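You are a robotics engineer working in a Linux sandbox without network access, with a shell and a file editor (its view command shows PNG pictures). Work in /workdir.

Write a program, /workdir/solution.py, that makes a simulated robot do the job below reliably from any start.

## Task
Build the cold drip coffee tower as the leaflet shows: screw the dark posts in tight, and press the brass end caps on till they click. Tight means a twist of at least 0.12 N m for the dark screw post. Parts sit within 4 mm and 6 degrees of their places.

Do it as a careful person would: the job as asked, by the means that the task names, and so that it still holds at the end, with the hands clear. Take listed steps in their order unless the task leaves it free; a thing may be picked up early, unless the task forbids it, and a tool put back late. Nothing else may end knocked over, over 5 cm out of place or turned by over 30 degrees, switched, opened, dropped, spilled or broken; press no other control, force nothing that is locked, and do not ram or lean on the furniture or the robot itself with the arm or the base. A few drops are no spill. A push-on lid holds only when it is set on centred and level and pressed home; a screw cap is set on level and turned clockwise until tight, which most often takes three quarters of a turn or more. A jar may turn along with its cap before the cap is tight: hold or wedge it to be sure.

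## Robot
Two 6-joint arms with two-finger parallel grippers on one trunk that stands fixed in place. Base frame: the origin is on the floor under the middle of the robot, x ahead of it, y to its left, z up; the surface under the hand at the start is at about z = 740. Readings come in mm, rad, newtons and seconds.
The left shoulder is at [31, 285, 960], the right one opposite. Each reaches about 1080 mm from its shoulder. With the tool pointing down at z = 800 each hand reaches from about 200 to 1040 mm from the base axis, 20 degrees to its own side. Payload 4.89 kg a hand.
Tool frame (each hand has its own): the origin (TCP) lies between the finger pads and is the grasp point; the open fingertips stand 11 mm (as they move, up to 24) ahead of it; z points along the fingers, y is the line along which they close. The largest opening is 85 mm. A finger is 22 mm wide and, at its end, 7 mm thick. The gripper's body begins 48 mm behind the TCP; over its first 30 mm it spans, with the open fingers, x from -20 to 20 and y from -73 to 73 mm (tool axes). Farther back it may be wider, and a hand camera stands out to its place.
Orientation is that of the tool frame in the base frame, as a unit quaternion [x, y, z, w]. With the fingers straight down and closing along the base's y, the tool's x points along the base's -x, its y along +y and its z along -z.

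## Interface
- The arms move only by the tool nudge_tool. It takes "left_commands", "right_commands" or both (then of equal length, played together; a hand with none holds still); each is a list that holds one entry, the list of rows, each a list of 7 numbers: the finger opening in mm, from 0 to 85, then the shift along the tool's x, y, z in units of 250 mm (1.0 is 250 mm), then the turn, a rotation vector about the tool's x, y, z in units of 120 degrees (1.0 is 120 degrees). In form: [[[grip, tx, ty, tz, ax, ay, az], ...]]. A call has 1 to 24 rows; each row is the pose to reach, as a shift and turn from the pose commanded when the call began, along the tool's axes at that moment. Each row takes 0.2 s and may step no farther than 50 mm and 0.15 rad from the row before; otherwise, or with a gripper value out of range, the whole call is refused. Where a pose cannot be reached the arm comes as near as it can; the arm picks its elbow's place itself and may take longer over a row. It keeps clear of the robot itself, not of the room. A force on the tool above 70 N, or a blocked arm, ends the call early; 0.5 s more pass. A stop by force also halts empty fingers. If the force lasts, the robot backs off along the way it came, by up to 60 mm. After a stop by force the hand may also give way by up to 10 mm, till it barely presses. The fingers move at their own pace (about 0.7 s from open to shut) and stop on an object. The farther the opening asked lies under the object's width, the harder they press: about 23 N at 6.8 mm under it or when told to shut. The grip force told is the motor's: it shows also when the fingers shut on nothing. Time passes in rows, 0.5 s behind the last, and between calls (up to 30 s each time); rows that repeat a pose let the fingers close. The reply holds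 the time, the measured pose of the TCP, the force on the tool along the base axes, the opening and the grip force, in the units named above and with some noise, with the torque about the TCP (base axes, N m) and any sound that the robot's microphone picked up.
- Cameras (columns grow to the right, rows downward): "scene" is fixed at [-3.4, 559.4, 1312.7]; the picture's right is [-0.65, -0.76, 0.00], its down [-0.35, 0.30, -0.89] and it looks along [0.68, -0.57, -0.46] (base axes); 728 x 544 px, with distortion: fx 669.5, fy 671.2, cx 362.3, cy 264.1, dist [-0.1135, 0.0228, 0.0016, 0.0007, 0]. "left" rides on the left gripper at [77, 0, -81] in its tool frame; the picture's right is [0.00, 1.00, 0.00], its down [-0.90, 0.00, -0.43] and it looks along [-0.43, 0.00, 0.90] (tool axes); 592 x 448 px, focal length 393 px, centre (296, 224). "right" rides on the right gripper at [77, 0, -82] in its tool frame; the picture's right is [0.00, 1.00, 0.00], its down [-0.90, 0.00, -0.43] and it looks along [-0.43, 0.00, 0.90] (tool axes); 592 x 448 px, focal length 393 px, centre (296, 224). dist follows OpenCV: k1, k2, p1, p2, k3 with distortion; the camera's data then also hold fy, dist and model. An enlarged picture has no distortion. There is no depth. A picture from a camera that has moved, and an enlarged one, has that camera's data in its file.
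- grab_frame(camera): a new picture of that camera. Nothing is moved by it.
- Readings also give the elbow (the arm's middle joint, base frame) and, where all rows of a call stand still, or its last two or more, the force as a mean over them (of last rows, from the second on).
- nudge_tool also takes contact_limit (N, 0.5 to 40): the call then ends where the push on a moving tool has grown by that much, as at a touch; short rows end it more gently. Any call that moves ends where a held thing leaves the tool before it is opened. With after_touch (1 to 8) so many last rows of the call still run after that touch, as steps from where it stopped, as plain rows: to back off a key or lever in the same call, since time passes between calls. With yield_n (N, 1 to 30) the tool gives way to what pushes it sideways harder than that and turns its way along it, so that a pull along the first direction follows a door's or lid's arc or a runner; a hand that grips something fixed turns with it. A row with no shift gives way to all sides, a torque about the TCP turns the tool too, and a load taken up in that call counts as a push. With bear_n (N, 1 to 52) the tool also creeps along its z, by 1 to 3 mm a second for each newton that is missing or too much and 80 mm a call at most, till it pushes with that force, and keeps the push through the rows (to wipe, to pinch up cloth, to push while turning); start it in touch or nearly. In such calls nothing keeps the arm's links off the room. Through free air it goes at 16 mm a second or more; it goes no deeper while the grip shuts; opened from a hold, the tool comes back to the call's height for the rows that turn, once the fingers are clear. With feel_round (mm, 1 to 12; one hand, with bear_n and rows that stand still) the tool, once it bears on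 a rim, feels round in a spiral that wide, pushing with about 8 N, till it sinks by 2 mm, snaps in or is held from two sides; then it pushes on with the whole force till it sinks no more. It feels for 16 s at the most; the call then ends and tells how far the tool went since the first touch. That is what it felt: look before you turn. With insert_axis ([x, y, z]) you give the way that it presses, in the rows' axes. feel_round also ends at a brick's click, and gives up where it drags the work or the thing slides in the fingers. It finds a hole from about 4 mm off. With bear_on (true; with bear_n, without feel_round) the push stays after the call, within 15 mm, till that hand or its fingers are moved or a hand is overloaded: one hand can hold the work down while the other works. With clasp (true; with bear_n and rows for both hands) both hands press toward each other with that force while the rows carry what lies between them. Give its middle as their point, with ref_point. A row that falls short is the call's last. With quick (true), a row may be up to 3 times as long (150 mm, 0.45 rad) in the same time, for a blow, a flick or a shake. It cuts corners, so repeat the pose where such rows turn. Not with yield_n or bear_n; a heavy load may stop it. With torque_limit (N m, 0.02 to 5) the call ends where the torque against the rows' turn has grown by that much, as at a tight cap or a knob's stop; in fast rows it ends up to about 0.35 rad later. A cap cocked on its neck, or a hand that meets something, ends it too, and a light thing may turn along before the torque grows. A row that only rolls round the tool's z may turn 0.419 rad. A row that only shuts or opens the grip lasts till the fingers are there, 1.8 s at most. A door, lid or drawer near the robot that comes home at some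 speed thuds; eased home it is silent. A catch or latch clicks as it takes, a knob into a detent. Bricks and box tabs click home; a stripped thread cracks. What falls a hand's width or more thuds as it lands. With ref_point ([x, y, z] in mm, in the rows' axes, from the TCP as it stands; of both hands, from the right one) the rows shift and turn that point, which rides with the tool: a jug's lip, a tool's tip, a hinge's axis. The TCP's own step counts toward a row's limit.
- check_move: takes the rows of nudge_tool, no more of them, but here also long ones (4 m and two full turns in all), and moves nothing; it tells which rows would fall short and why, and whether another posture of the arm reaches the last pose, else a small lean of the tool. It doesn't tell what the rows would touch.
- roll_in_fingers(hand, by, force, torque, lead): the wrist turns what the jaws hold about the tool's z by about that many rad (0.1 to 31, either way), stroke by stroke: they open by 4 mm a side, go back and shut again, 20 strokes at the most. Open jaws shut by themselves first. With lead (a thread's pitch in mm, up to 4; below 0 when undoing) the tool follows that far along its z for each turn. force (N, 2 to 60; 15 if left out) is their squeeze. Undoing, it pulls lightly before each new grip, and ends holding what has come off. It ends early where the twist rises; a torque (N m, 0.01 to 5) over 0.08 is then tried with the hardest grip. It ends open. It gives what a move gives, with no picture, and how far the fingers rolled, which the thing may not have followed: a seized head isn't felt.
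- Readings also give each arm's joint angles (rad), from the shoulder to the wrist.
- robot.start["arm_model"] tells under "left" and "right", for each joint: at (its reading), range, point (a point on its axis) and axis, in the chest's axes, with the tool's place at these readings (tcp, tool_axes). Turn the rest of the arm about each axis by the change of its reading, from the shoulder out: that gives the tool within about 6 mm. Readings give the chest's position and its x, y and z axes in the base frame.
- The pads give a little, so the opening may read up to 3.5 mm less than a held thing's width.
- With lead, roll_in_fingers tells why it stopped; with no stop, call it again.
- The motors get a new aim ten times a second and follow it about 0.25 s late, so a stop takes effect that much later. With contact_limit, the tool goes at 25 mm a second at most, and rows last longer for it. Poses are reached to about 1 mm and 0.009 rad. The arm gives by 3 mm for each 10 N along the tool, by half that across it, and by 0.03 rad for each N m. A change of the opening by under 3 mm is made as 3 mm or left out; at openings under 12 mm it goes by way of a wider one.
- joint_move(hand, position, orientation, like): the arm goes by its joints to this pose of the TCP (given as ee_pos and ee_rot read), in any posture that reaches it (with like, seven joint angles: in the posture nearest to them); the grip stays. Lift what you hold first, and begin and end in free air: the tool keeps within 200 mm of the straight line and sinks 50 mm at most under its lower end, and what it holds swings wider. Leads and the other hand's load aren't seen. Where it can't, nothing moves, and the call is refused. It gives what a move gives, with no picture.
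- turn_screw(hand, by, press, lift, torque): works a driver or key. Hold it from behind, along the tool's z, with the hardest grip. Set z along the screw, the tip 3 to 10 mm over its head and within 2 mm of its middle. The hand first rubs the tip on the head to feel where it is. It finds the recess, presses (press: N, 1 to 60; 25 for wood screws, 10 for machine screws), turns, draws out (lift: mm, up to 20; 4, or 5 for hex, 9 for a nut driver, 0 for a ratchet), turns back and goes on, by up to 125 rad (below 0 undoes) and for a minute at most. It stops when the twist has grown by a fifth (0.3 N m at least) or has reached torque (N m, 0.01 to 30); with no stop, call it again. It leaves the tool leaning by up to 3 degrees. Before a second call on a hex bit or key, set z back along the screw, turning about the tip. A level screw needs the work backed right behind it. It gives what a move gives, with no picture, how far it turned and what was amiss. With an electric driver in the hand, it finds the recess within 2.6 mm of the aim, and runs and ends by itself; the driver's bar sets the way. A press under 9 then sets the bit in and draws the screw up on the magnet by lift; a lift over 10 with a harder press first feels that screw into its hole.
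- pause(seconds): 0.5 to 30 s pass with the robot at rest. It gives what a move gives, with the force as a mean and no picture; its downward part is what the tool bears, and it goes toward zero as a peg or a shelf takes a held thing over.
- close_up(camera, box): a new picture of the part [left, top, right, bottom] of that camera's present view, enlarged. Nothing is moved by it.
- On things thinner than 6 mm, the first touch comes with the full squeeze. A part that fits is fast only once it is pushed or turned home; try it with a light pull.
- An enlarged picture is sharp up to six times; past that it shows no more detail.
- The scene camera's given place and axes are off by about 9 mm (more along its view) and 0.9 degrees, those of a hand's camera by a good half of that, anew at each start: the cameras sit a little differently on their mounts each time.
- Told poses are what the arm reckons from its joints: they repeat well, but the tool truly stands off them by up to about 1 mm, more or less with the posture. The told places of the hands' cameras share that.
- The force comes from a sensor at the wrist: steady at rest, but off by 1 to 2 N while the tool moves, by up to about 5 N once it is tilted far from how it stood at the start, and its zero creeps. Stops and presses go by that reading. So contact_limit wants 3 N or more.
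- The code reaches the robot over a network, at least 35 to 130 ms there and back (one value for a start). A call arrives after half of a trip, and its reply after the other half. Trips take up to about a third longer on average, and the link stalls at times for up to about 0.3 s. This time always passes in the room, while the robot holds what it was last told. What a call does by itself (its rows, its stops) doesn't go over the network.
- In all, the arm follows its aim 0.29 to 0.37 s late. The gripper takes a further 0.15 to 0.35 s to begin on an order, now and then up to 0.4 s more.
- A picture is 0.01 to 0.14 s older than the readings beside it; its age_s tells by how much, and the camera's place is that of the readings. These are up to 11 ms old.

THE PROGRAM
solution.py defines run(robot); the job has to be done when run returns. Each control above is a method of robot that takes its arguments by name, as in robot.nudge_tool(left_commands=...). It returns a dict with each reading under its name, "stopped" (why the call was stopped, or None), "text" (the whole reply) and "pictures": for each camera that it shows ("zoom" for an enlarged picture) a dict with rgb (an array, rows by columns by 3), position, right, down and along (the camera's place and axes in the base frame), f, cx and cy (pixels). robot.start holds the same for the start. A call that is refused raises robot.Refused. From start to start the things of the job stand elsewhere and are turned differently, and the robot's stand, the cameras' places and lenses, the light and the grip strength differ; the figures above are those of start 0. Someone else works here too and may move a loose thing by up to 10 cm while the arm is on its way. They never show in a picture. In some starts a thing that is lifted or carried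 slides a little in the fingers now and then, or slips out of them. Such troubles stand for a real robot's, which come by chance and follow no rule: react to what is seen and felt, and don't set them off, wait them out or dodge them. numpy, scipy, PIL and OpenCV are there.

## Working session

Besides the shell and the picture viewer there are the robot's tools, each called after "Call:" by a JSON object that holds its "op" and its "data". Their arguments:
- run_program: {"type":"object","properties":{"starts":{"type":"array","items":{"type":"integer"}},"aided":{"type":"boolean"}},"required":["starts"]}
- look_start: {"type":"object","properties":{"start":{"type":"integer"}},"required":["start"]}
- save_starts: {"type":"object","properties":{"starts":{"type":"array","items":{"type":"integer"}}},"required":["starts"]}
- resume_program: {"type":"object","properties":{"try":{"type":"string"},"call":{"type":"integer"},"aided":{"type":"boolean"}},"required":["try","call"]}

Start 0 reads:
t: 0.0
left_ee_pos: [570.9, 171.5, 1019.9]
left_ee_rot: [0.0, 1.0, 0.0, 0.0]
left_ft_force: [0.0, 0.0, 0.0]
left_wrist_torque: [0.0, 0.0, 0.0]
left_gripper_width: 85.1
left_grip_force: 0.1
left_joint angles: [0.215, 0.183, 0.0, 1.688, 1.873, 1.571, 0.215]
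left_elbow: [133.9, 396.8, 1378.0]
right_ee_pos: [696.3, -325.2, 1036.1]
right_ee_rot: [0.0, 1.0, 0.0, 0.0]
right_ft_force: [0.0, 0.0, 0.0]
right_wrist_torque: [0.0, 0.0, 0.0]
right_gripper_width: 85.1
right_grip_force: 0.1
right_joint angles: [-0.061, 0.351, 0.0, 1.428, 1.778, 1.571, -0.061]
right_elbow: [206.4, -421.9, 1359.0]
chest position: [-0.1, 0.2, 960.1]
chest axes: [[1.0, -0.0002, 0.0], [0.0002, 1.0, 0.0], [0.0, 0.0, 1.0]]
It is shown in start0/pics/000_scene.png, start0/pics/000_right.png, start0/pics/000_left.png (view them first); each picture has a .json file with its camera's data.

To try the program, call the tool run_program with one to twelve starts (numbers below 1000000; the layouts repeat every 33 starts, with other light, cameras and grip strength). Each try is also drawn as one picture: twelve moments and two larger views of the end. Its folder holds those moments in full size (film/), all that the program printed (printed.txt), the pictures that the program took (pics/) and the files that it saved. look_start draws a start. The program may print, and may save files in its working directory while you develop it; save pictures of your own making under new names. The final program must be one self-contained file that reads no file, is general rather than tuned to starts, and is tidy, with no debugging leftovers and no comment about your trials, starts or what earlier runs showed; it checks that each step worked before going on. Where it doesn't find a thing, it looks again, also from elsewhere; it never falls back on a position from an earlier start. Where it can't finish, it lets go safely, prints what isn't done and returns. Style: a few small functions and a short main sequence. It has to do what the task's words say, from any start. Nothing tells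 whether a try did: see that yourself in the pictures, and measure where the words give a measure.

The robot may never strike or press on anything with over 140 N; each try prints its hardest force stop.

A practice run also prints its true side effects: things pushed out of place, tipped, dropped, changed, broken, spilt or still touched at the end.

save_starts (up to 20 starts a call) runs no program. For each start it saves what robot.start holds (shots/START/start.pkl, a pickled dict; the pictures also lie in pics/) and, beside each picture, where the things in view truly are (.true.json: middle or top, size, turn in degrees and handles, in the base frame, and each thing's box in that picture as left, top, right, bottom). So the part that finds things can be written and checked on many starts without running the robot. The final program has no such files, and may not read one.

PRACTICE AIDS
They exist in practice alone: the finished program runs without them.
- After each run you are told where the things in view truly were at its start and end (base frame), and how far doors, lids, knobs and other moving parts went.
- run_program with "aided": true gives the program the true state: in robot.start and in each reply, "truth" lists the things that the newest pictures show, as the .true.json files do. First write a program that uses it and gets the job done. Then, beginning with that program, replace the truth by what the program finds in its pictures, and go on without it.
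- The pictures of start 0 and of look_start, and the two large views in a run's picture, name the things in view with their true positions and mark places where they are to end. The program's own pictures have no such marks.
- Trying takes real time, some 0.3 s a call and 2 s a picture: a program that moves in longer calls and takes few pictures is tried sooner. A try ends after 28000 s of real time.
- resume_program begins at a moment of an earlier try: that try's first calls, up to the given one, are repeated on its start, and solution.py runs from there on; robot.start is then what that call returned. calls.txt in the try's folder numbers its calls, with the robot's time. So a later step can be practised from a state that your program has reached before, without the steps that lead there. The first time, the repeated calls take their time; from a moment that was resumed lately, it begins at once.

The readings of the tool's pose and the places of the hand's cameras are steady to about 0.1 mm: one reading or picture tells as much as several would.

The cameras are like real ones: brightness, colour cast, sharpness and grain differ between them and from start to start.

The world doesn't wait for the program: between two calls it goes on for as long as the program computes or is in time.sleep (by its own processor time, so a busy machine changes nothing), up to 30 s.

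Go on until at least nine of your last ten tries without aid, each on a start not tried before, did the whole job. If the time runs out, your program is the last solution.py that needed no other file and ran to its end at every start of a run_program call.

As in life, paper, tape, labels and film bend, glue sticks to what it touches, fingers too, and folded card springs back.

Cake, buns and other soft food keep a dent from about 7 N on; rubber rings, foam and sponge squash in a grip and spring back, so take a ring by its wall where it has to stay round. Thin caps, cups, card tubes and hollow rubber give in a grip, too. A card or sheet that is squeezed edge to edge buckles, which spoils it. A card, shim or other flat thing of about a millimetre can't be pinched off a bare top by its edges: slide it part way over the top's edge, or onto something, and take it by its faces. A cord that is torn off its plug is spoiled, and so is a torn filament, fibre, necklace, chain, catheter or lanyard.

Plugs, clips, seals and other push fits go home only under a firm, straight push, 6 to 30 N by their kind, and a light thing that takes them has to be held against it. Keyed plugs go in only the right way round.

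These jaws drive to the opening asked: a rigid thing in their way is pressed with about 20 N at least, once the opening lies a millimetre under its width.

```bash
cd /workdir; ls -laR . | head -50; for f in start0/pics/*.json; do echo $f; cat $f; echo; done; nproc; free -g; python3 -V
```

```text
.:
total 16
drwxr-xr-x  4 agent agent 4096 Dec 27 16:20 .
drwxr-xr-x 22 root  root  4096 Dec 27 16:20 ..
drwxr-xr-x  2 agent agent 4096 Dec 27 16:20 pics
drwxr-xr-x  3 agent agent 4096 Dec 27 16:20 start0

./pics:
total 8
drwxr-xr-x 2 agent agent 4096 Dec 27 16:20 .
drwxr-xr-x 4 agent agent 4096 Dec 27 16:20 ..

./start0:
total 12
drwxr-xr-x 3 agent agent 4096 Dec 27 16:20 .
drwxr-xr-x 4 agent agent 4096 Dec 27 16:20 ..
drwxr-xr-x 2 agent agent 4096 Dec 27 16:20 pics

./start0/pics:
total 1184
drwxr-xr-x 2 agent agent   4096 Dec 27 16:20 .
drwxr-xr-x 3 agent agent   4096 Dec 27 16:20 ..
-rw-r--r-- 1 agent agent    192 Jan  1  1970 000_left.json
-rw-r--r-- 1 agent agent 332465 Jan  1  1970 000_left.png
-rw-r--r-- 1 agent agent    192 Jan  1  1970 000_right.json
-rw-r--r-- 1 agent agent 293605 Jan  1  1970 000_right.png
-rw-r--r-- 1 agent agent    274 Jan  1  1970 000_scene.json
-rw-r--r-- 1 agent agent 560478 Jan  1  1970 000_scene.png
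start0/pics/000_left.json
{"position": [493.5, 170.2, 1101.1], "right": [-0.0013, 1.0, -0.0006], "down": [0.9028, 0.0015, 0.4303], "along": [0.4303, -0.0, -0.9028], "f": 392.6, "cx": 296.0, "cy": 224.0, "age_s": 0.028}
start0/pics/000_right.json
{"position": [619.3, -325.2, 1118.7], "right": [-0.0001, 1.0, -0.0008], "down": [0.9028, 0.0005, 0.43], "along": [0.43, -0.0007, -0.9028], "f": 392.6, "cx": 296.0, "cy": 224.0, "age_s": 0.053}
start0/pics/000_scene.json
{"position": [-3.4, 559.4, 1312.7], "right": [-0.6462, -0.7632, 0.0], "down": [-0.3536, 0.2994, -0.8862], "along": [0.6763, -0.5726, -0.4633], "f": 669.5, "cx": 362.3, "cy": 264.1, "fy": 671.2, "dist": [-0.1135, 0.0228, 0.0016, 0.0007, 0], "model": "radial", "age_s": 0.033}
2
               total        used        free      shared  buff/cache   available
Mem:               3           0           3           0           0           3
Swap:              0           0           0
Python 3.13.15
```

View /workdir/start0/pics/000_scene.png

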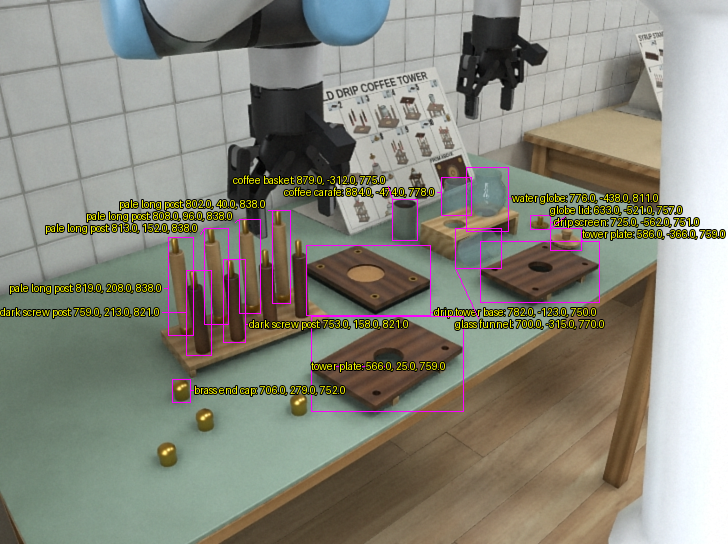

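View /workdir/start0/pics/000_right.png

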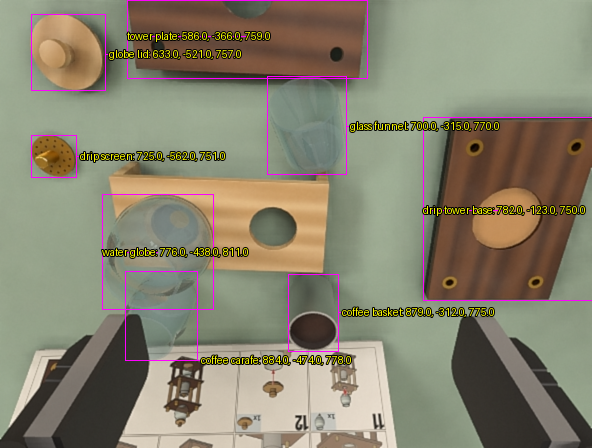

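View /workdir/start0/pics/000_left.png

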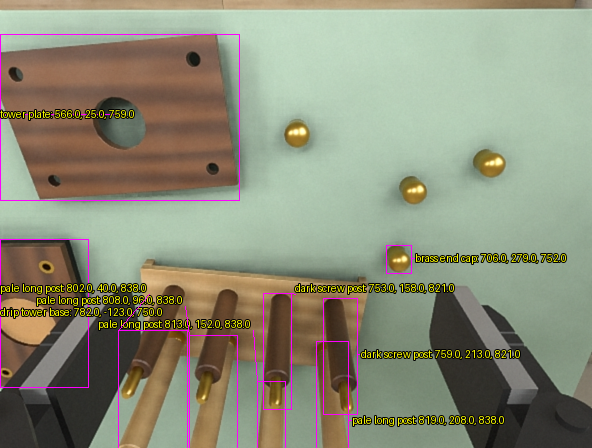

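```bash
cd /workdir; cat > solution.py <<'E'
import numpy as np, pickle
from PIL import Image
def run(robot):
    s=robot.start
    print(s.keys())
    for k,v in s.items():
        if k!='pictures': print(k, v)
    for i,b in enumerate([[310,60,490,240],[320,80,400,160],[390,65,470,145],[335,150,415,230],[400,135,480,215]]):
        r=robot.close_up(camera='scene',box=b)
        print(r['text'])
        print({k:(v if k!='rgb' else v.shape) for k,v in r['pictures']['zoom'].items()})
    print(r.keys())
E
```

```text
(no output)
```

Call:
{"op": "run_program", "data": {"starts": [0], "aided": true}}

```text
start 0: the program ran to its end; ended at 0 s after 5 calls; force stops 0; side effects: none; picture: runs/001_start0/film.png
truly, at the start (base frame, mm): drip tower base middle [782.0, -123.0, 750.0], turned 1.0 degrees; pale long post middle [819.0, 208.0, 838.0], turned -96.0 degrees; pale long post middle [813.0, 152.0, 838.0], turned -96.0 degrees; pale long post middle [808.0, 96.0, 838.0], turned -96.0 degrees; pale long post middle [802.0, 40.0, 838.0], turned -96.0 degrees; tower plate middle [566.0, 25.0, 759.0], turned -86.0 degrees; tower plate middle [586.0, -366.0, 759.0], turned -92.0 degrees; coffee carafe middle [884.0, -474.0, 778.0], turned -44.0 degrees; glass funnel middle [700.0, -315.0, 770.0], turned -144.0 degrees; coffee basket middle [879.0, -312.0, 775.0], turned -7.0 degrees; drip screen middle [725.0, -562.0, 751.0], turned 158.0 degrees; water globe middle [776.0, -438.0, 811.0], turned -92.0 degrees; globe lid middle [633.0, -521.0, 757.0], turned 156.0 degrees; dark screw post middle [759.0, 213.0, 821.0], turned -96.0 degrees; brass end cap middle [706.0, 279.0, 752.0], turned -84.0 degrees; dark screw post middle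 [753.0, 158.0, 821.0], turned -96.0 degrees
truly, at the end (base frame, mm): drip tower base middle [782.0, -123.0, 750.0], turned 1.0 degrees; pale long post middle [819.0, 208.0, 838.0], turned -96.0 degrees; pale long post middle [813.0, 152.0, 838.0], turned -96.0 degrees; pale long post middle [808.0, 96.0, 838.0], turned -96.0 degrees; pale long post middle [802.0, 40.0, 838.0], turned -96.0 degrees; tower plate middle [566.0, 25.0, 759.0], turned -86.0 degrees; tower plate middle [586.0, -366.0, 759.0], turned -92.0 degrees; coffee carafe middle [884.0, -474.0, 778.0], turned -44.0 degrees; glass funnel middle [700.0, -315.0, 770.0], turned -144.0 degrees; coffee basket middle [879.0, -312.0, 775.0], turned -7.0 degrees; drip screen middle [725.0, -562.0, 751.0], turned 158.0 degrees; water globe middle [776.0, -438.0, 811.0], turned -92.0 degrees; globe lid middle [633.0, -521.0, 757.0], turned 156.0 degrees; dark screw post middle [759.0, 213.0, 821.0], turned -96.0 degrees; brass end cap middle [706.0, 279.0, 752.0], turned -84.0 degrees; dark screw post middle [753.0, 158.0, 821.0], turned -96.0 degrees
False, False, False, False], 'tcp': [571.0, 171.6, 59.8], 'tool_axes': [[-1.0, -0.001, -0.0007], [-0.001, 1.0, 0.0002], [0.0007, 0.0002, -1.0]]}, 'right': {'at': [-0.06161, 0.35046, 0.0, 1.42838, 1.77919, 1.5708, -0.06161], 'range': [[-2.96706, 2.96706], [-1.65806, 1.95477], [0.0, 0.0], [0.03491, 2.86234], [-1.15192, 4.76475], [-2.96706, 2.96706], [-3.05433, 3.05433]], 'point': [[60.0, -420.0, 0.0], [68.5, -282.3, 0.0], [68.5, -282.3, 0.0], [206.1, -422.0, 399.2], [588.9, -445.6, 318.2], [596.7, -318.8, 318.2], [696.6, -325.0, 218.3]], 'axis': [[0.0, 0.0, 1.0], [0.0615, 0.9981, 0.0], [0.0, 0.0, 0.0], [0.0615, 0.9981, 0.0], [-0.0615, -0.9981, 0.0], [-0.9981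, 0.0615, -0.0004], [0.0004, 0.0, -1.0]], 'slides': [False, False, False, False, False, False, False], 'tcp': [696.6, -325.0, 76.2], 'tool_axes': [[-1.0, -0.0001, -0.0004], [-0.0001, 1.0, 0.0], [0.0004, 0.0, -1.0]]}}
2.97 times; it has an f, cx and cy of its own
{'position': array([  -3.4,  559.4, 1312.7]), 'right': array([-0.6462, -0.7632,  0.    ]), 'down': array([-0.3536,  0.2994, -0.8862]), 'along': array([ 0.6763, -0.5726, -0.4633]), 'f': 1987.7, 'cx': 250.1, 'cy': 614.1, 'age_s': 0.046, 'rgb': (543, 728, 3)}
6.68 times; it has an f, cx and cy of its own
{'position': array([  -3.4,  559.4, 1312.7]), 'right': array([-0.6462, -0.7632,  0.    ]), 'down': array([-0.3536,  0.2994, -0.8862]), 'along': array([ 0.6763, -0.5726, -0.4633]), 'f': 4469.1, 'cx': 379.6, 'cy': 1238.5, 'age_s': 0.035, 'rgb': (543, 728, 3)}
6.61 times; it has an f, cx and cy of its own
{'position': array([  -3.4,  559.4, 1312.7]), 'right': array([-0.6462, -0.7632,  0.    ]), 'down': array([-0.3536,  0.2994, -0.8862]), 'along': array([ 0.6763, -0.5726, -0.4633]), 'f': 4426.2, 'cx': -88.7, 'cy': 1331.8, 'age_s': 0.025, 'rgb': (543, 728, 3)}
6.76 times; it has an f, cx and cy of its own
{'position': array([  -3.4,  559.4, 1312.7]), 'right': array([-0.6462, -0.7632,  0.    ]), 'down': array([-0.3536,  0.2994, -0.8862]), 'along': array([ 0.6763, -0.5726, -0.4633]), 'f': 4522.5, 'cx': 277.9, 'cy': 772.4, 'age_s': 0.025, 'rgb': (543, 728, 3)}
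6.71 times; it has an f, cx and cy of its own
{'position': array([  -3.4,  559.4, 1312.7]), 'right': array([-0.6462, -0.7632,  0.    ]), 'down': array([-0.3536,  0.2994, -0.8862]), 'along': array([ 0.6763, -0.5726, -0.4633]), 'f': 4493.2, 'cx': -161.0, 'cy': 871.9, 'age_s': 0.024, 'rgb': (543, 728, 3)}
dict_keys(['stopped', 'text', '6.71 times; it has an f, cx and cy of its own', 'truth', 'pictures'])
```

Call:
{"op": "save_starts", "data": {"starts": [0,1,2,3,4,5,6,7,8,9,10,11,12,13,14,15,16,17,18,19]}}

```text
shots/0: start.pkl, pics/000_scene.true.json, pics/000_right.true.json, pics/000_left.true.json
shots/1: start.pkl, pics/000_scene.true.json, pics/000_right.true.json, pics/000_left.true.json
shots/2: start.pkl, pics/000_scene.true.json, pics/000_right.true.json, pics/000_left.true.json
shots/3: start.pkl, pics/000_scene.true.json, pics/000_right.true.json, pics/000_left.true.json
shots/4: start.pkl, pics/000_scene.true.json, pics/000_right.true.json, pics/000_left.true.json
shots/5: start.pkl, pics/000_scene.true.json, pics/000_right.true.json, pics/000_left.true.json
shots/6: start.pkl, pics/000_scene.true.json, pics/000_right.true.json, pics/000_left.true.json
shots/7: start.pkl, pics/000_scene.true.json, pics/000_right.true.json, pics/000_left.true.json
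shots/8: start.pkl, pics/000_scene.true.json, pics/000_right.true.json, pics/000_left.true.json
shots/9: start.pkl, pics/000_scene.true.json, pics/000_right.true.json, pics/000_left.true.json
shots/10: start.pkl, pics/000_scene.true.json, pics/000_right.true.json, pics/000_left.true.json
shots/11: start.pkl, pics/000_scene.true.json, pics/000_right.true.json, pics/000_left.true.json
shots/12: start.pkl, pics/000_scene.true.json, pics/000_right.true.json, pics/000_left.true.json
shots/13: start.pkl, pics/000_scene.true.json, pics/000_right.true.json, pics/000_left.true.json
shots/14: start.pkl, pics/000_scene.true.json, pics/000_right.true.json, pics/000_left.true.json
shots/15: start.pkl, pics/000_scene.true.json, pics/000_right.true.json, pics/000_left.true.json
shots/16: start.pkl, pics/000_scene.true.json, pics/000_right.true.json, pics/000_left.true.json
shots/17: start.pkl, pics/000_scene.true.json, pics/000_right.true.json, pics/000_left.true.json
shots/18: start.pkl, pics/000_scene.true.json, pics/000_right.true.json, pics/000_left.true.json
shots/19: start.pkl, pics/000_scene.true.json, pics/000_right.true.json, pics/000_left.true.json
```

```bash
cd /workdir; ls -R runs/001_start0; cat runs/001_start0/printed.txt | cut -c1-6000; cat shots/0/pics/000_scene.true.json; ls shots/0/pics
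```

```text
runs/001_start0:
calls.txt
film
film.png
pics
printed.txt
solution.py

runs/001_start0/film:
00_0s.png
01_0s.png
02_0s.png
03_0s.png
04_0s.png
05_0s.png
06_0s.png
07_0s.png
08_0s.png
09_0s.png
10_0s.png
11_0s.png

runs/001_start0/pics:
000_left.json
000_left.png
000_right.json
000_right.png
000_scene.json
000_scene.png
001_zoom.json
001_zoom.png
002_zoom.json
002_zoom.png
003_zoom.json
003_zoom.png
004_zoom.json
004_zoom.png
005_zoom.json
005_zoom.png
dict_keys(['stopped', 'text', 't', 'left_ee_pos', 'left_ee_rot', 'left_ft_force', 'left_wrist_torque', 'left_gripper_width', 'left_grip_force', 'left_joint angles', 'left_elbow', 'right_ee_pos', 'right_ee_rot', 'right_ft_force', 'right_wrist_torque', 'right_gripper_width', 'right_grip_force', 'right_joint angles', 'right_elbow', 'chest position', 'chest axes', 'truth', 'pictures', 'arm_model'])
stopped None
text t: 0.0
left_ee_pos: [570.9, 171.5, 1019.9]
left_ee_rot: [0.0, 1.0, 0.0, 0.0]
left_ft_force: [0.0, 0.0, 0.0]
left_wrist_torque: [0.0, 0.0, 0.0]
left_gripper_width: 85.1
left_grip_force: 0.1
left_joint angles: [0.215, 0.183, 0.0, 1.688, 1.873, 1.571, 0.215]
left_elbow: [133.9, 396.8, 1378.0]
right_ee_pos: [696.3, -325.2, 1036.1]
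right_ee_rot: [0.0, 1.0, 0.0, 0.0]
right_ft_force: [0.0, 0.0, 0.0]
right_wrist_torque: [0.0, 0.0, 0.0]
right_gripper_width: 85.1
right_grip_force: 0.1
right_joint angles: [-0.061, 0.351, 0.0, 1.428, 1.778, 1.571, -0.061]
right_elbow: [206.4, -421.9, 1359.0]
chest position: [-0.1, 0.2, 960.1]
chest axes: [[1.0, -0.0002, 0.0], [0.0002, 1.0, 0.0], [0.0, 0.0, 1.0]]
t 0.0
left_ee_pos [570.9, 171.5, 1019.9]
left_ee_rot [0.0, 1.0, 0.0, 0.0]
left_ft_force [0.0, 0.0, 0.0]
left_wrist_torque [0.0, 0.0, 0.0]
left_gripper_width 85.1
left_grip_force 0.1
left_joint angles [0.215, 0.183, 0.0, 1.688, 1.873, 1.571, 0.215]
left_elbow [133.9, 396.8, 1378.0]
right_ee_pos [696.3, -325.2, 1036.1]
right_ee_rot [0.0, 1.0, 0.0, 0.0]
right_ft_force [0.0, 0.0, 0.0]
right_wrist_torque [0.0, 0.0, 0.0]
right_gripper_width 85.1
right_grip_force 0.1
right_joint angles [-0.061, 0.351, 0.0, 1.428, 1.778, 1.571, -0.061]
right_elbow [206.4, -421.9, 1359.0]
chest position [-0.1, 0.2, 960.1]
chest axes [[1.0, -0.0002, 0.0], [0.0002, 1.0, 0.0], [0.0, 0.0, 1.0]]
truth [{'name': 'drip tower base', 'centre': [782.0, -123.0, 750.0], 'size': [190.0, 130.0, 20.0], 'yaw': 1.0, 'tilt': 0, 'foot_top_z': [740.0, 760.0]}, {'name': 'pale long post', 'centre': [819.0, 208.0, 838.0], 'size': [22.0, 22.0, 157.0], 'yaw': -96.0, 'tilt': 0, 'foot_top_z': [760.0, 917.0]}, {'name': 'pale long post', 'centre': [813.0, 152.0, 838.0], 'size': [22.0, 22.0, 157.0], 'yaw': -96.0, 'tilt': 0, 'foot_top_z': [760.0, 917.0]}, {'name': 'pale long post', 'centre': [808.0, 96.0, 838.0], 'size': [22.0, 22.0, 157.0], 'yaw': -96.0, 'tilt': 0, 'foot_top_z': [760.0, 917.0]}, {'name': 'pale long post', 'centre': [802.0, 40.0, 838.0], 'size': [22.0, 22.0, 157.0], 'yaw': -96.0, 'tilt': 0, 'foot_top_z': [760.0, 917.0]}, {'name': 'tower plate', 'centre':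 [566.0, 25.0, 759.0], 'size': [184.0, 124.0, 10.0], 'yaw': -86.0, 'tilt': 0, 'foot_top_z': [754.0, 764.0]}, {'name': 'tower plate', 'centre': [586.0, -366.0, 759.0], 'size': [184.0, 124.0, 10.0], 'yaw': -92.0, 'tilt': 0, 'foot_top_z': [754.0, 764.0]}, {'name': 'coffee carafe', 'centre': [884.0, -474.0, 778.0], 'size': [64.0, 62.0, 76.0], 'yaw': -44.0, 'tilt': 0, 'foot_top_z': [740.0, 816.0]}, {'name': 'glass funnel', 'centre': [700.0, -315.0, 770.0], 'size': [56.0, 55.0, 86.0], 'yaw': -144.0, 'tilt': 53, 'foot_top_z': [717.0, 822.0]}, {'name': 'coffee basket', 'centre': [879.0, -312.0, 775.0], 'size': [49.0, 47.0, 70.0], 'yaw': -7.0, 'tilt': 0, 'foot_top_z': [740.0, 810.0]}, {'name': 'drip screen', 'centre': [725.0, -562.0, 751.0], 'size': [40.0, 40.0, 23.0], 'yaw': 158.0, 'tilt': 0, 'foot_top_z': [740.0, 763.0]}, {'name': 'water globe', 'centre': [776.0, -438.0, 811.0], 'size': [82.0, 80.0, 126.0], 'yaw': -92.0, 'tilt': 0, 'foot_top_z': [748.0, 874.0]}, {'name': 'globe lid', 'centre': [633.0, -521.0, 757.0], 'size': [58.0, 57.0, 35.0], 'yaw': 156.0, 'tilt': 0, 'foot_top_z': [740.0, 775.0]}, {'name': 'dark screw post', 'centre': [759.0, 213.0, 821.0], 'size': [22.0, 22.0, 138.0], 'yaw': -96.0, 'tilt': 0, 'foot_top_z': [752.0, 890.0]}, {'name': 'brass end cap', 'centre': [706.0, 279.0, 752.0], 'size': [23.0, 23.0, 25.0], 'yaw': -84.0, 'tilt': 0, 'foot_top_z': [740.0, 765.0]}, {'name': 'dark screw post', 'centre': [753.0, 158.0, 821.0], 'size': [22.0, 22.0, 138.0], 'yaw': -96.0, 'tilt': 0, 'foot_top_z': [752.0, 890.0]}]
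arm_model {'left': {'at': [0.2145, 0.18343, 0.0, 1.68791, 1.87204, 1.57115, 0.21555], 'range': [[-2.96706, 2.96706], [-1.65806, 1.95477], [0.0, 0.0], [0.03491, 2.86234], [-1.15192, 4.76475], [-2.96706, 2.96706], [-3.05433, 3.05433]], 'point': [[60.0, 420.0, 0.0], [30.6, 285.2, 0.0], [30.6, 285.2, 0.0], [134.2, 396.7, 417.9], [500.1, 317.0, 301.8], [473.1, 192.9, 301.8], [570.8, 171.6, 201.9]], 'axis': [[0.0, 0.0, -1.0], [0.2128, 0.9771, 0.0], [0.0, 0.0, 0.0], [0.2128, 0.9771, 0.0], [-0.2128, -0.9771, 0.0], [0.9771, -0.2128, 0.0007], [-0.0007, -0.0002, 1.0]], 'slides': [False, False, False, False, False, False, False], 'tcp': [571.0, 171.6, 59.8], 'tool_axes': [[-1.0, -0.001, -0.0007], [-0.001, 1.0, 0.0002], [0.0007, 0.0002, -1.0]]}, 'right': {'at': [-0.06161, 0.35046, 0.0, 1.42838, 1.77919, 1.5708, -0.06161], 'range': [[-2.96706, 2.96706], [-1.65806, 1.95477], [0.0, 0.0], [0.03491, 2.86234], [-1.15192, 4.76475], [-2.96706, 2.96706], [-3.05433, 3.05433]], 'point': [[60.0, -420.0, 0.0], [68.5, -282.3, 0.0], [68.5, -282.3, 0.0], [206.1, -422.0, 399.2], [588.9, -445.6, 318.2], [596.7, -318.8, 318.2], [696.6, -325.0, 218.3]], 'axis': [[0.0, 0.0, 1.0], [0.0615, 0.9981, 0.0], [0.0, 0.0, 0.0], [0.0615, 0.9981, 0.0], [-0.0615, -0.9981, 0.0], [-0.9981, 0.0615, -0.0004], [0.0004, 0.0, -1.0]], 'slides': [False, False, False, False, False, False, False], 'tcp': [696.6, -325.0, 76.2], 'tool_axes': [[-1.0, -0.0001, -0.0004], [-0.0001, 1.0, 0.0], [0.0004, 0.0, -1.0]]}}
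2.97 times; it has an f, cx and cy of its own
{'position': array([  -3.4,  559.4, 1312.7]), 'right': array([-0.6462, -0.7632,  0.    ]), 'down': array([-0.3536,  0.2994, -0.8862]), 'along': array([ 0.6763, -0.5726, -0.4633]), 'f': 1987.7, 'cx': 250.1, 'cy': 614.1, 'age_s': 0.046, 'rgb': (543, 728, 3)}
6.68 times; it has an f, cx and cy of its own
{'position': array([  -3.4,  559.4, 1312.7]), 'right': array([-0.6462, -0.7632,  0.    ]), 'down': array([-0.3536,  0.2994, -0.8862]), 'along': array([ 0.6763, -0.5726, -0.4633]), 'f': 4469.1, 'cx': 379.6, 'cy': 1238.5, 'age_s': 0.035, 'rgb': (543, 728, 3)}
6.61 times; it has an f, cx and cy of its own
{'position': array([  -3.4,  559.4, 1312.7]), 'right': array([-0.6462, -0.7632,  0.    ]), 'down': array([-0.3536,  0.2994, -0.8862]), 'along': array([ 0.6763, -0.5726, -0.4633]), 'f': 4426.2, 'cx': -88.7, 'cy': 1331.8, 'age_s': 0.025, 'rgb': (543, 728, 3)}
6.76 times; it has an f, cx and cy of its own
{'position': array([  -3.4,  559.4, 1312.7]), 'right': array([-0.6462, -0.7632,  0.    ]), 'down': array([-0.3536,  0.2994, -0.8862]), 'along': array([ 0.6763, -0.5726, -0.4633]), 'f': 4522.5, 'cx': 277.9, 'cy': 772.4, 'age_s': 0.025, 'rgb': (543, 728, 3)}
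6.71 times; it has an f, cx and cy of its own
{'position': array([  -3.4,  559.4, 1312.7]), 'right': array([-0.6462, -0.7632,  0.    ]), 'down': array([-0.3536,  0.2994, -0.8862]), 'along': array([ 0.6763, -0.5726, -0.4633]), 'f': 4493.2, 'cx': -161.0, 'cy': 871.9, 'age_s': 0.024, 'rgb': (543, 728, 3)}
dict_keys(['stopped', 'text', '6.71 times; it has an f, cx and cy of its own', 'truth', 'pictures'])
{"time_s": 0.0, "things": [{"name": "drip tower base", "centre": [782.0, -123.0, 750.0], "size": [190.0, 130.0, 20.0], "yaw": 1.0, "tilt": 0, "foot_top_z": [740.0, 760.0], "box": [306, 245, 430, 315]}, {"name": "pale long post", "centre": [819.0, 208.0, 838.0], "size": [22.0, 22.0, 157.0], "yaw": -96.0, "tilt": 0, "foot_top_z": [760.0, 917.0], "box": [168, 237, 193, 335]}, {"name": "pale long post", "centre": [813.0, 152.0, 838.0], "size": [22.0, 22.0, 157.0], "yaw": -96.0, "tilt": 0, "foot_top_z": [760.0, 917.0], "box": [204, 228, 228, 324]}, {"name": "pale long post", "centre": [808.0, 96.0, 838.0], "size": [22.0, 22.0, 157.0], "yaw": -96.0, "tilt": 0, "foot_top_z": [760.0, 917.0], "box": [239, 219, 260, 313]}, {"name": "pale long post", "centre": [802.0, 40.0, 838.0], "size": [22.0, 22.0, 157.0], "yaw": -96.0, "tilt": 0, "foot_top_z": [760.0, 917.0], "box": [272, 210, 290, 303]}, {"name": "tower plate", "centre": [566.0, 25.0, 759.0], "size": [184.0, 124.0, 10.0], "yaw": -86.0, "tilt": 0, "foot_top_z": [754.0, 764.0], "box": [311, 316, 463, 411]}, {"name": "tower plate", "centre": [586.0, -366.0, 759.0], "size": [184.0, 124.0, 10.0], "yaw": -92.0, "tilt": 0, "foot_top_z": [754.0, 764.0], "box": [480, 241, 599, 302]}, {"name": "coffee carafe", "centre": [884.0, -474.0, 778.0], "size": [64.0, 62.0, 76.0], "yaw": -44.0, "tilt": 0, "foot_top_z": [740.0, 816.0], "box": [441,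 177, 471, 215]}, {"name": "glass funnel", "centre": [700.0, -315.0, 770.0], "size": [56.0, 55.0, 86.0], "yaw": -144.0, "tilt": 53, "foot_top_z": [717.0, 822.0], "box": [455, 228, 501, 268]}, {"name": "coffee basket", "centre": [879.0, -312.0, 775.0], "size": [49.0, 47.0, 70.0], "yaw": -7.0, "tilt": 0, "foot_top_z": [740.0, 810.0], "box": [392, 199, 417, 240]}, {"name": "drip screen", "centre": [725.0, -562.0, 751.0], "size": [40.0, 40.0, 23.0], "yaw": 158.0, "tilt": 0, "foot_top_z": [740.0, 763.0], "box": [530, 215, 550, 229]}, {"name": "water globe", "centre": [776.0, -438.0, 811.0], "size": [82.0, 80.0, 126.0], "yaw": -92.0, "tilt": 0, "foot_top_z": [748.0, 874.0], "box": [466, 167, 508, 231]}, {"name": "globe lid", "centre": [633.0, -521.0, 757.0], "size": [58.0, 57.0, 35.0], "yaw": 156.0, "tilt": 0, "foot_top_z": [740.0, 775.0], "box": [550, 228, 581, 250]}, {"name": "dark screw post", "centre": [759.0, 213.0, 821.0], "size": [22.0, 22.0, 138.0], "yaw": -96.0, "tilt": 0, "foot_top_z": [752.0, 890.0], "box": [186, 270, 211, 355]}, {"name": "brass end cap", "centre": [706.0, 279.0, 752.0], "size": [23.0, 23.0, 25.0], "yaw": -84.0, "tilt": 0, "foot_top_z": [740.0, 765.0], "box": [172, 379, 190, 402]}, {"name": "dark screw post", "centre": [753.0, 158.0, 821.0], "size": [22.0, 22.0, 138.0], "yaw": -96.0, "tilt": 0, "foot_top_z": [752.0, 890.0], "box": [223, 259, 245, 342]}]}000_left.json
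000_left.png
000_left.true.json
000_right.json
000_right.png
000_right.true.json
000_scene.json
000_scene.png
000_scene.true.json
```

View /workdir/runs/001_start0/pics/001_zoom.png

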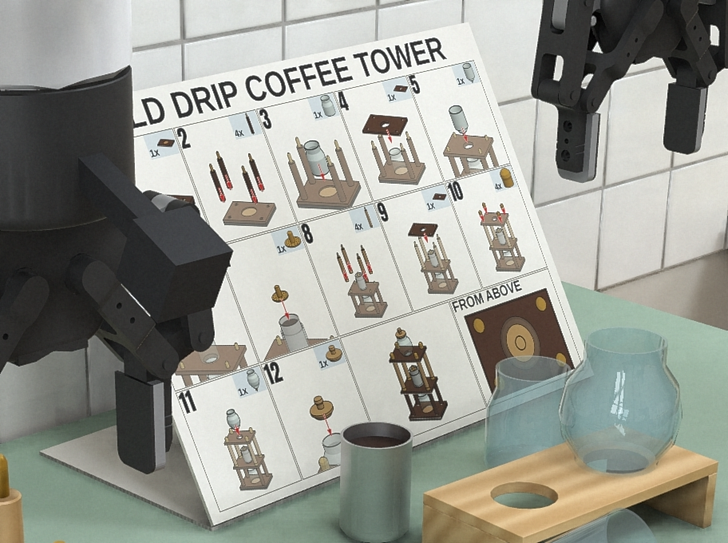

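View /workdir/runs/001_start0/pics/003_zoom.png

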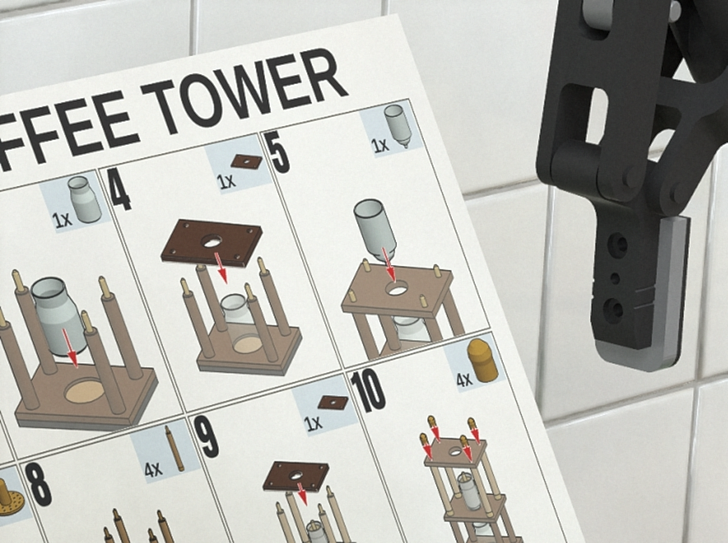

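View /workdir/runs/001_start0/film.png

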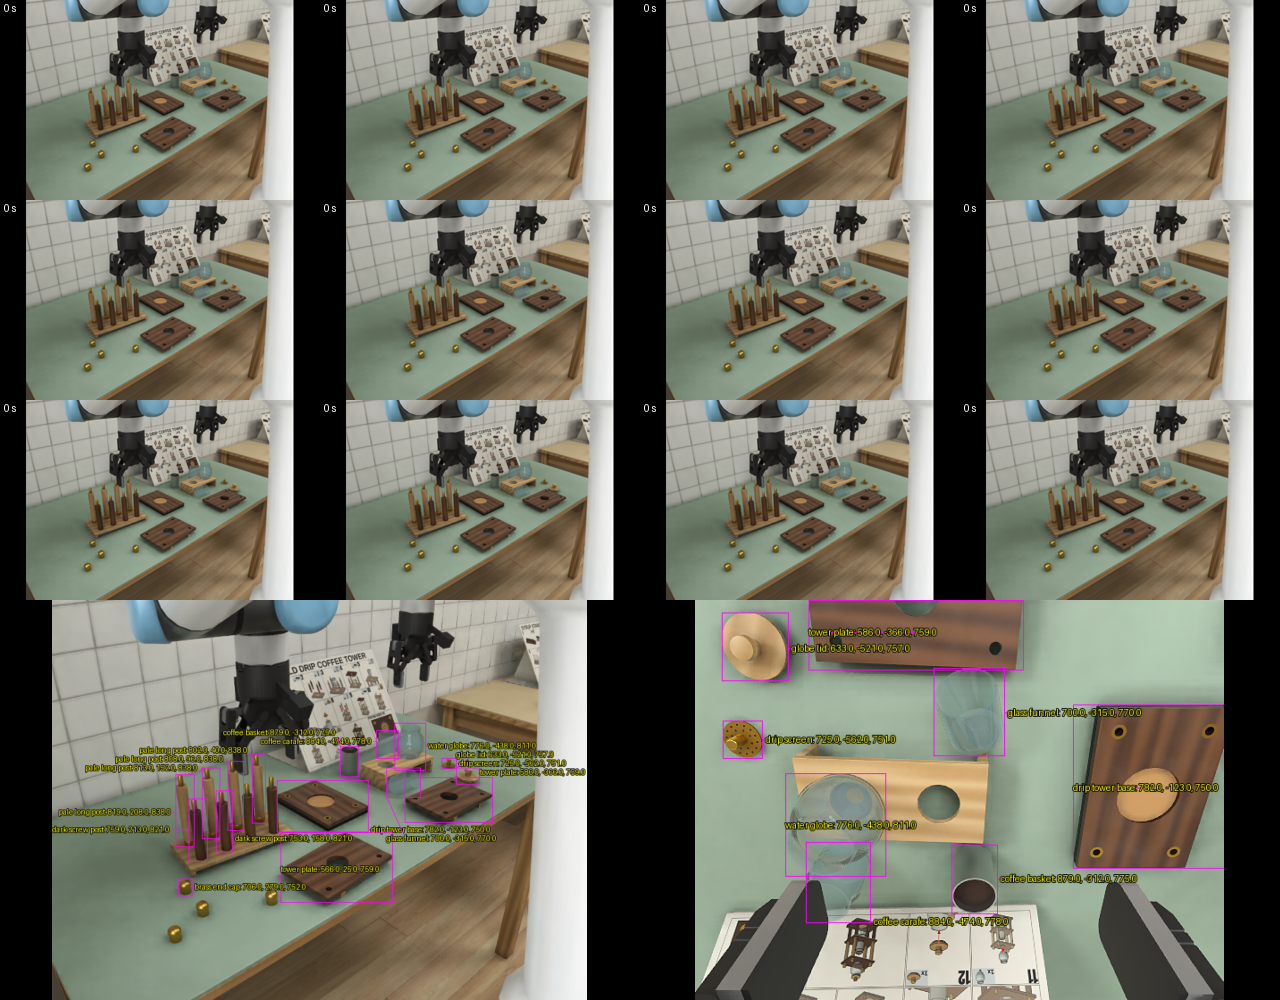

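```bash
cd /workdir; cat > mont.py <<'E'
import sys
from PIL import Image, ImageDraw
def mont(files,out,cols=3,w=640):
    ims=[Image.open(f).convert('RGB') for f in files]
    h=int(w*ims[0].height/ims[0].width)
    rows=(len(ims)+cols-1)//cols
    M=Image.new('RGB',(cols*w,rows*h))
    for i,im in enumerate(ims):
        im=im.resize((w,h),Image.LANCZOS)
        ImageDraw.Draw(im).text((3,3),files[i][-40:],fill=(255,0,0))
        M.paste(im,((i%cols)*w,(i//cols)*h))
    M.save(out)
if __name__=='__main__':
    mont(sys.argv[4:],sys.argv[1],int(sys.argv[2]),int(sys.argv[3]))
E
python3 mont.py /tmp/a.png 3 640 $(for i in 1 2 3 4 5 6 7 8 9; do echo shots/$i/pics/000_scene.png; done)
python3 mont.py /tmp/b.png 3 640 $(for i in 10 11 12 13 14 15 16 17 18; do echo shots/$i/pics/000_scene.png; done)
python3 - <<'E'
import pickle,json,glob
for i in range(20):
    s=pickle.load(open(f'shots/{i}/start.pkl','rb'))
    T={}
    for f in glob.glob(f'shots/{i}/pics/*.true.json'):
        for t in json.load(open(f))['things']:
            T[(t['name'],tuple(t['centre']))]=t
    print('==',i,s['left_ee_pos'],s['right_ee_pos'],s['chest position'],s['pictures']['scene']['position'])
    for k in sorted(T):
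        t=T[k]
        if i<3 or t['tilt'] or 'base' in k[0] or 'funnel' in k[0]: print('  ',t['name'],t['centre'],t['size'],t['yaw'],t['tilt'],t['foot_top_z'])
E
```

```text
== 0 [570.9, 171.5, 1019.9] [696.3, -325.2, 1036.1] [-0.1, 0.2, 960.1] [  -3.4  559.4 1312.7]
   brass end cap [706.0, 279.0, 752.0] [23.0, 23.0, 25.0] -84.0 0 [740.0, 765.0]
   coffee basket [879.0, -312.0, 775.0] [49.0, 47.0, 70.0] -7.0 0 [740.0, 810.0]
   coffee carafe [884.0, -474.0, 778.0] [64.0, 62.0, 76.0] -44.0 0 [740.0, 816.0]
   dark screw post [753.0, 158.0, 821.0] [22.0, 22.0, 138.0] -96.0 0 [752.0, 890.0]
   dark screw post [759.0, 213.0, 821.0] [22.0, 22.0, 138.0] -96.0 0 [752.0, 890.0]
   drip screen [725.0, -562.0, 751.0] [40.0, 40.0, 23.0] 158.0 0 [740.0, 763.0]
   drip tower base [782.0, -123.0, 750.0] [190.0, 130.0, 20.0] 1.0 0 [740.0, 760.0]
   glass funnel [700.0, -315.0, 770.0] [56.0, 55.0, 86.0] -144.0 53 [717.0, 822.0]
   globe lid [633.0, -521.0, 757.0] [58.0, 57.0, 35.0] 156.0 0 [740.0, 775.0]
   pale long post [802.0, 40.0, 838.0] [22.0, 22.0, 157.0] -96.0 0 [760.0, 917.0]
   pale long post [808.0, 96.0, 838.0] [22.0, 22.0, 157.0] -96.0 0 [760.0, 917.0]
   pale long post [813.0, 152.0, 838.0] [22.0, 22.0, 157.0] -96.0 0 [760.0, 917.0]
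   pale long post [819.0, 208.0, 838.0] [22.0, 22.0, 157.0] -96.0 0 [760.0, 917.0]
   tower plate [566.0, 25.0, 759.0] [184.0, 124.0, 10.0] -86.0 0 [754.0, 764.0]
   tower plate [586.0, -366.0, 759.0] [184.0, 124.0, 10.0] -92.0 0 [754.0, 764.0]
   water globe [776.0, -438.0, 811.0] [82.0, 80.0, 126.0] -92.0 0 [748.0, 874.0]
== 1 [591.3, 213.8, 1008.0] [666.6, -430.5, 1052.5] [0.0, -0.1, 960.1] [  275.9 -1061.2  1311.1]
   brass end cap [656.0, 194.0, 752.0] [23.0, 23.0, 25.0] -73.0 0 [740.0, 765.0]
   coffee basket [631.0, -638.0, 775.0] [49.0, 47.0, 70.0] 176.0 0 [740.0, 810.0]
   coffee carafe [816.0, -649.0, 778.0] [64.0, 62.0, 76.0] 81.0 0 [740.0, 816.0]
   dark screw post [836.0, 33.0, 821.0] [22.0, 22.0, 138.0] -113.0 0 [752.0, 890.0]
   dark screw post [858.0, 85.0, 821.0] [22.0, 22.0, 138.0] -113.0 0 [752.0, 890.0]
   drip screen [698.0, -345.0, 751.0] [40.0, 40.0, 23.0] 76.0 0 [740.0, 763.0]
   drip tower base [625.0, -178.0, 750.0] [190.0, 130.0, 20.0] 178.0 0 [740.0, 760.0]
   glass funnel [799.0, -180.0, 783.0] [56.0, 55.0, 86.0] -1.0 0 [740.0, 826.0]
   globe lid [756.0, -550.0, 757.0] [58.0, 57.0, 35.0] 180.0 0 [740.0, 775.0]
   pale long post [848.0, -94.0, 838.0] [22.0, 22.0, 157.0] -113.0 0 [760.0, 917.0]
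   pale long post [870.0, -42.0, 838.0] [22.0, 22.0, 157.0] -113.0 0 [760.0, 917.0]
   pale long post [891.0, 10.0, 838.0] [22.0, 22.0, 157.0] -113.0 0 [760.0, 917.0]
   pale long post [913.0, 61.0, 838.0] [22.0, 22.0, 157.0] -113.0 0 [760.0, 917.0]
   tower plate [574.0, -384.0, 759.0] [184.0, 124.0, 10.0] -90.0 0 [754.0, 764.0]
   tower plate [619.0, 50.0, 759.0] [184.0, 124.0, 10.0] -73.0 0 [754.0, 764.0]
   water globe [803.0, -397.0, 811.0] [82.0, 80.0, 126.0] -84.0 0 [748.0, 874.0]
== 2 [587.4, 220.2, 1088.5] [627.2, -355.5, 1004.5] [0.0, -0.1, 960.0] [ 339.7  882.8 1134.9]
   brass end cap [542.0, 321.0, 752.0] [23.0, 23.0, 25.0] -69.0 0 [740.0, 765.0]
   coffee basket [545.0, -589.0, 775.0] [49.0, 47.0, 70.0] -108.0 0 [740.0, 810.0]
   coffee carafe [888.0, -341.0, 778.0] [64.0, 62.0, 76.0] -113.0 0 [740.0, 816.0]
   dark screw post [746.0, 283.0, 821.0] [22.0, 22.0, 138.0] -89.0 0 [752.0, 890.0]
   dark screw post [747.0, 227.0, 821.0] [22.0, 22.0, 138.0] -89.0 0 [752.0, 890.0]
   drip screen [617.0, -5.0, 751.0] [40.0, 40.0, 23.0] -4.0 0 [740.0, 763.0]
   drip tower base [767.0, -46.0, 750.0] [190.0, 130.0, 20.0] -109.0 0 [740.0, 760.0]
   glass funnel [800.0, -533.0, 783.0] [56.0, 55.0, 86.0] 65.0 0 [740.0, 826.0]
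   globe lid [572.0, -467.0, 757.0] [58.0, 57.0, 35.0] 176.0 0 [740.0, 775.0]
   pale long post [806.0, 283.0, 838.0] [22.0, 22.0, 157.0] -89.0 0 [760.0, 917.0]
   pale long post [807.0, 227.0, 838.0] [22.0, 22.0, 157.0] -89.0 0 [760.0, 917.0]
   pale long post [808.0, 115.0, 838.0] [22.0, 22.0, 157.0] -89.0 0 [760.0, 917.0]
   pale long post [808.0, 171.0, 838.0] [22.0, 22.0, 157.0] -89.0 0 [760.0, 917.0]
   tower plate [577.0, -286.0, 759.0] [184.0, 124.0, 10.0] -79.0 0 [754.0, 764.0]
   tower plate [581.0, 163.0, 759.0] [184.0, 124.0, 10.0] -87.0 0 [754.0, 764.0]
   water globe [690.0, -527.0, 803.0] [82.0, 80.0, 126.0] 137.0 0 [740.0, 866.0]
== 3 [615.5, 280.4, 1034.7] [563.5, -292.1, 993.5] [-0.0, -0.0, 960.0] [  381.8 -1038.9  1294.1]
   drip tower base [829.0, -83.0, 750.0] [190.0, 130.0, 20.0] -164.0 0 [740.0, 760.0]
   glass funnel [943.0, 12.0, 783.0] [56.0, 55.0, 86.0] -169.0 0 [740.0, 826.0]
== 4 [639.3, 227.8, 1101.6] [607.3, -195.7, 1093.8] [-0.1, 0.0, 960.0] [  230.3 -1012.2  1079.5]
   drip tower base [569.0, -48.0, 750.0] [190.0, 130.0, 20.0] 116.0 0 [740.0, 760.0]
   glass funnel [816.0, -182.0, 783.0] [56.0, 55.0, 86.0] 14.0 0 [740.0, 826.0]
== 5 [694.5, 362.4, 1005.9] [555.0, -78.3, 1023.8] [0.0, -0.0, 960.0] [ 232.4  919.2 1230.6]
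   drip tower base [620.0, -24.0, 750.0] [190.0, 130.0, 20.0] -6.0 0 [740.0, 760.0]
   glass funnel [477.0, -32.0, 783.0] [56.0, 55.0, 86.0] 59.0 0 [740.0, 826.0]
== 6 [633.0, 279.8, 1070.6] [532.8, -173.4, 1102.0] [0.2, -0.1, 959.9] [ 171.5 -861.5 1136.4]
   drip tower base [733.0, 43.0, 750.0] [190.0, 130.0, 20.0] 26.0 0 [740.0, 760.0]
   glass funnel [849.0, -404.0, 783.0] [56.0, 55.0, 86.0] 166.0 0 [740.0, 826.0]
== 7 [660.4, 203.5, 1056.0] [561.5, -261.2, 996.4] [-0.0, 0.1, 960.0] [  45.4  658.5 1257.8]
   drip tower base [658.0, -96.0, 750.0] [190.0, 130.0, 20.0] -22.0 0 [740.0, 760.0]
   glass funnel [913.0, -288.0, 783.0] [56.0, 55.0, 86.0] -2.0 0 [740.0, 826.0]
== 8 [561.5, 221.8, 1037.7] [540.1, -150.8, 1014.9] [0.0, -0.0, 960.0] [  272.9 -1241.5  1299.3]
   drip tower base [788.0, 20.0, 750.0] [190.0, 130.0, 20.0] -16.0 0 [740.0, 760.0]
   glass funnel [751.0, -184.0, 770.0] [56.0, 55.0, 86.0] 101.0 53 [713.0, 827.0]
== 9 [668.6, 337.2, 994.5] [540.8, -145.4, 1080.3] [0.0, -0.0, 960.1] [  383.2 -1288.3  1405.3]
   drip tower base [907.0, 61.0, 750.0] [190.0, 130.0, 20.0] 13.0 0 [740.0, 760.0]
   glass funnel [736.0, 15.0, 783.0] [56.0, 55.0, 86.0] -78.0 0 [740.0, 826.0]
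== 10 [617.6, 291.7, 1065.1] [560.1, -263.2, 993.6] [-0.1, -0.0, 960.1] [ 177.7  658.5 1248.7]
   drip tower base [836.0, -77.0, 750.0] [190.0, 130.0, 20.0] 13.0 0 [740.0, 760.0]
   glass funnel [875.0, -186.0, 770.0] [56.0, 55.0, 86.0] 99.0 52 [713.0, 827.0]
== 11 [513.3, 354.6, 1043.2] [621.4, -117.2, 995.6] [0.0, 0.1, 960.1] [ 222.7  923.5 1086.1]
   drip tower base [884.0, 10.0, 750.0] [190.0, 130.0, 20.0] -177.0 0 [740.0, 760.0]
   glass funnel [839.0, 113.0, 783.0] [56.0, 55.0, 86.0] 139.0 0 [740.0, 826.0]
== 12 [700.5, 365.2, 1006.2] [567.7, -279.7, 1055.2] [0.1, -0.0, 960.0] [ 171.6  714.8 1116.9]
   drip tower base [655.0, -73.0, 750.0] [190.0, 130.0, 20.0] -174.0 0 [740.0, 760.0]
   glass funnel [824.0, -72.0, 783.0] [56.0, 55.0, 86.0] 135.0 0 [740.0, 826.0]
== 13 [562.8, 350.6, 1009.0] [542.4, -140.8, 1013.7] [-0.1, 0.0, 960.2] [  51.2  757.8 1229.4]
   drip tower base [796.0, -3.0, 750.0] [190.0, 130.0, 20.0] 154.0 0 [740.0, 760.0]
   glass funnel [906.0, 39.0, 783.0] [56.0, 55.0, 86.0] 6.0 0 [740.0, 826.0]
== 14 [581.0, 241.1, 1059.2] [646.2, -315.1, 1081.3] [-0.0, 0.1, 959.9] [ 144.9  675.1 1212.3]
   drip tower base [739.0, -168.0, 750.0] [190.0, 130.0, 20.0] -160.0 0 [740.0, 760.0]
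   glass funnel [882.0, -292.0, 770.0] [56.0, 55.0, 86.0] 27.0 53 [722.0, 817.0]
== 15 [694.5, 405.4, 1064.0] [538.2, -157.2, 1088.1] [-0.0, 0.0, 959.9] [  51.5  817.2 1166.2]
   drip tower base [666.0, 5.0, 750.0] [190.0, 130.0, 20.0] -13.0 0 [740.0, 760.0]
   glass funnel [482.0, 38.0, 767.0] [56.0, 55.0, 86.0] -123.0 93 [728.0, 807.0]
== 16 [633.5, 277.9, 1081.5] [571.7, -235.3, 1093.3] [-0.1, -0.1, 960.1] [   9.2  566.6 1308.8]
   drip tower base [725.0, -82.0, 750.0] [190.0, 130.0, 20.0] -179.0 0 [740.0, 760.0]
   glass funnel [900.0, -430.0, 783.0] [56.0, 55.0, 86.0] 159.0 0 [740.0, 826.0]
== 17 [534.1, 287.7, 1079.6] [538.8, -154.5, 1084.5] [-0.0, -0.1, 960.0] [ 218.6  842.9 1211.8]
   drip tower base [776.0, 13.0, 750.0] [190.0, 130.0, 20.0] -22.0 0 [740.0, 760.0]
   glass funnel [984.0, -282.0, 783.0] [56.0, 55.0, 86.0] -178.0 0 [740.0, 826.0]
== 18 [503.7, 245.3, 1058.5] [649.0, -302.2, 1005.0] [0.0, -0.2, 960.0] [ 121.1 -806.  1144.3]
   drip tower base [665.0, -84.0, 750.0] [190.0, 130.0, 20.0] 3.0 0 [740.0, 760.0]
   glass funnel [794.0, -35.0, 783.0] [56.0, 55.0, 86.0] 77.0 0 [740.0, 826.0]
== 19 [630.3, 361.7, 1100.0] [529.0, -185.3, 1058.1] [-0.2, 0.1, 960.1] [  14.4  625.8 1339.6]
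   drip tower base [837.0, -52.0, 750.0] [190.0, 130.0, 20.0] 6.0 0 [740.0, 760.0]
   glass funnel [667.0, -84.0, 783.0] [56.0, 55.0, 86.0] 161.0 0 [740.0, 826.0]
```

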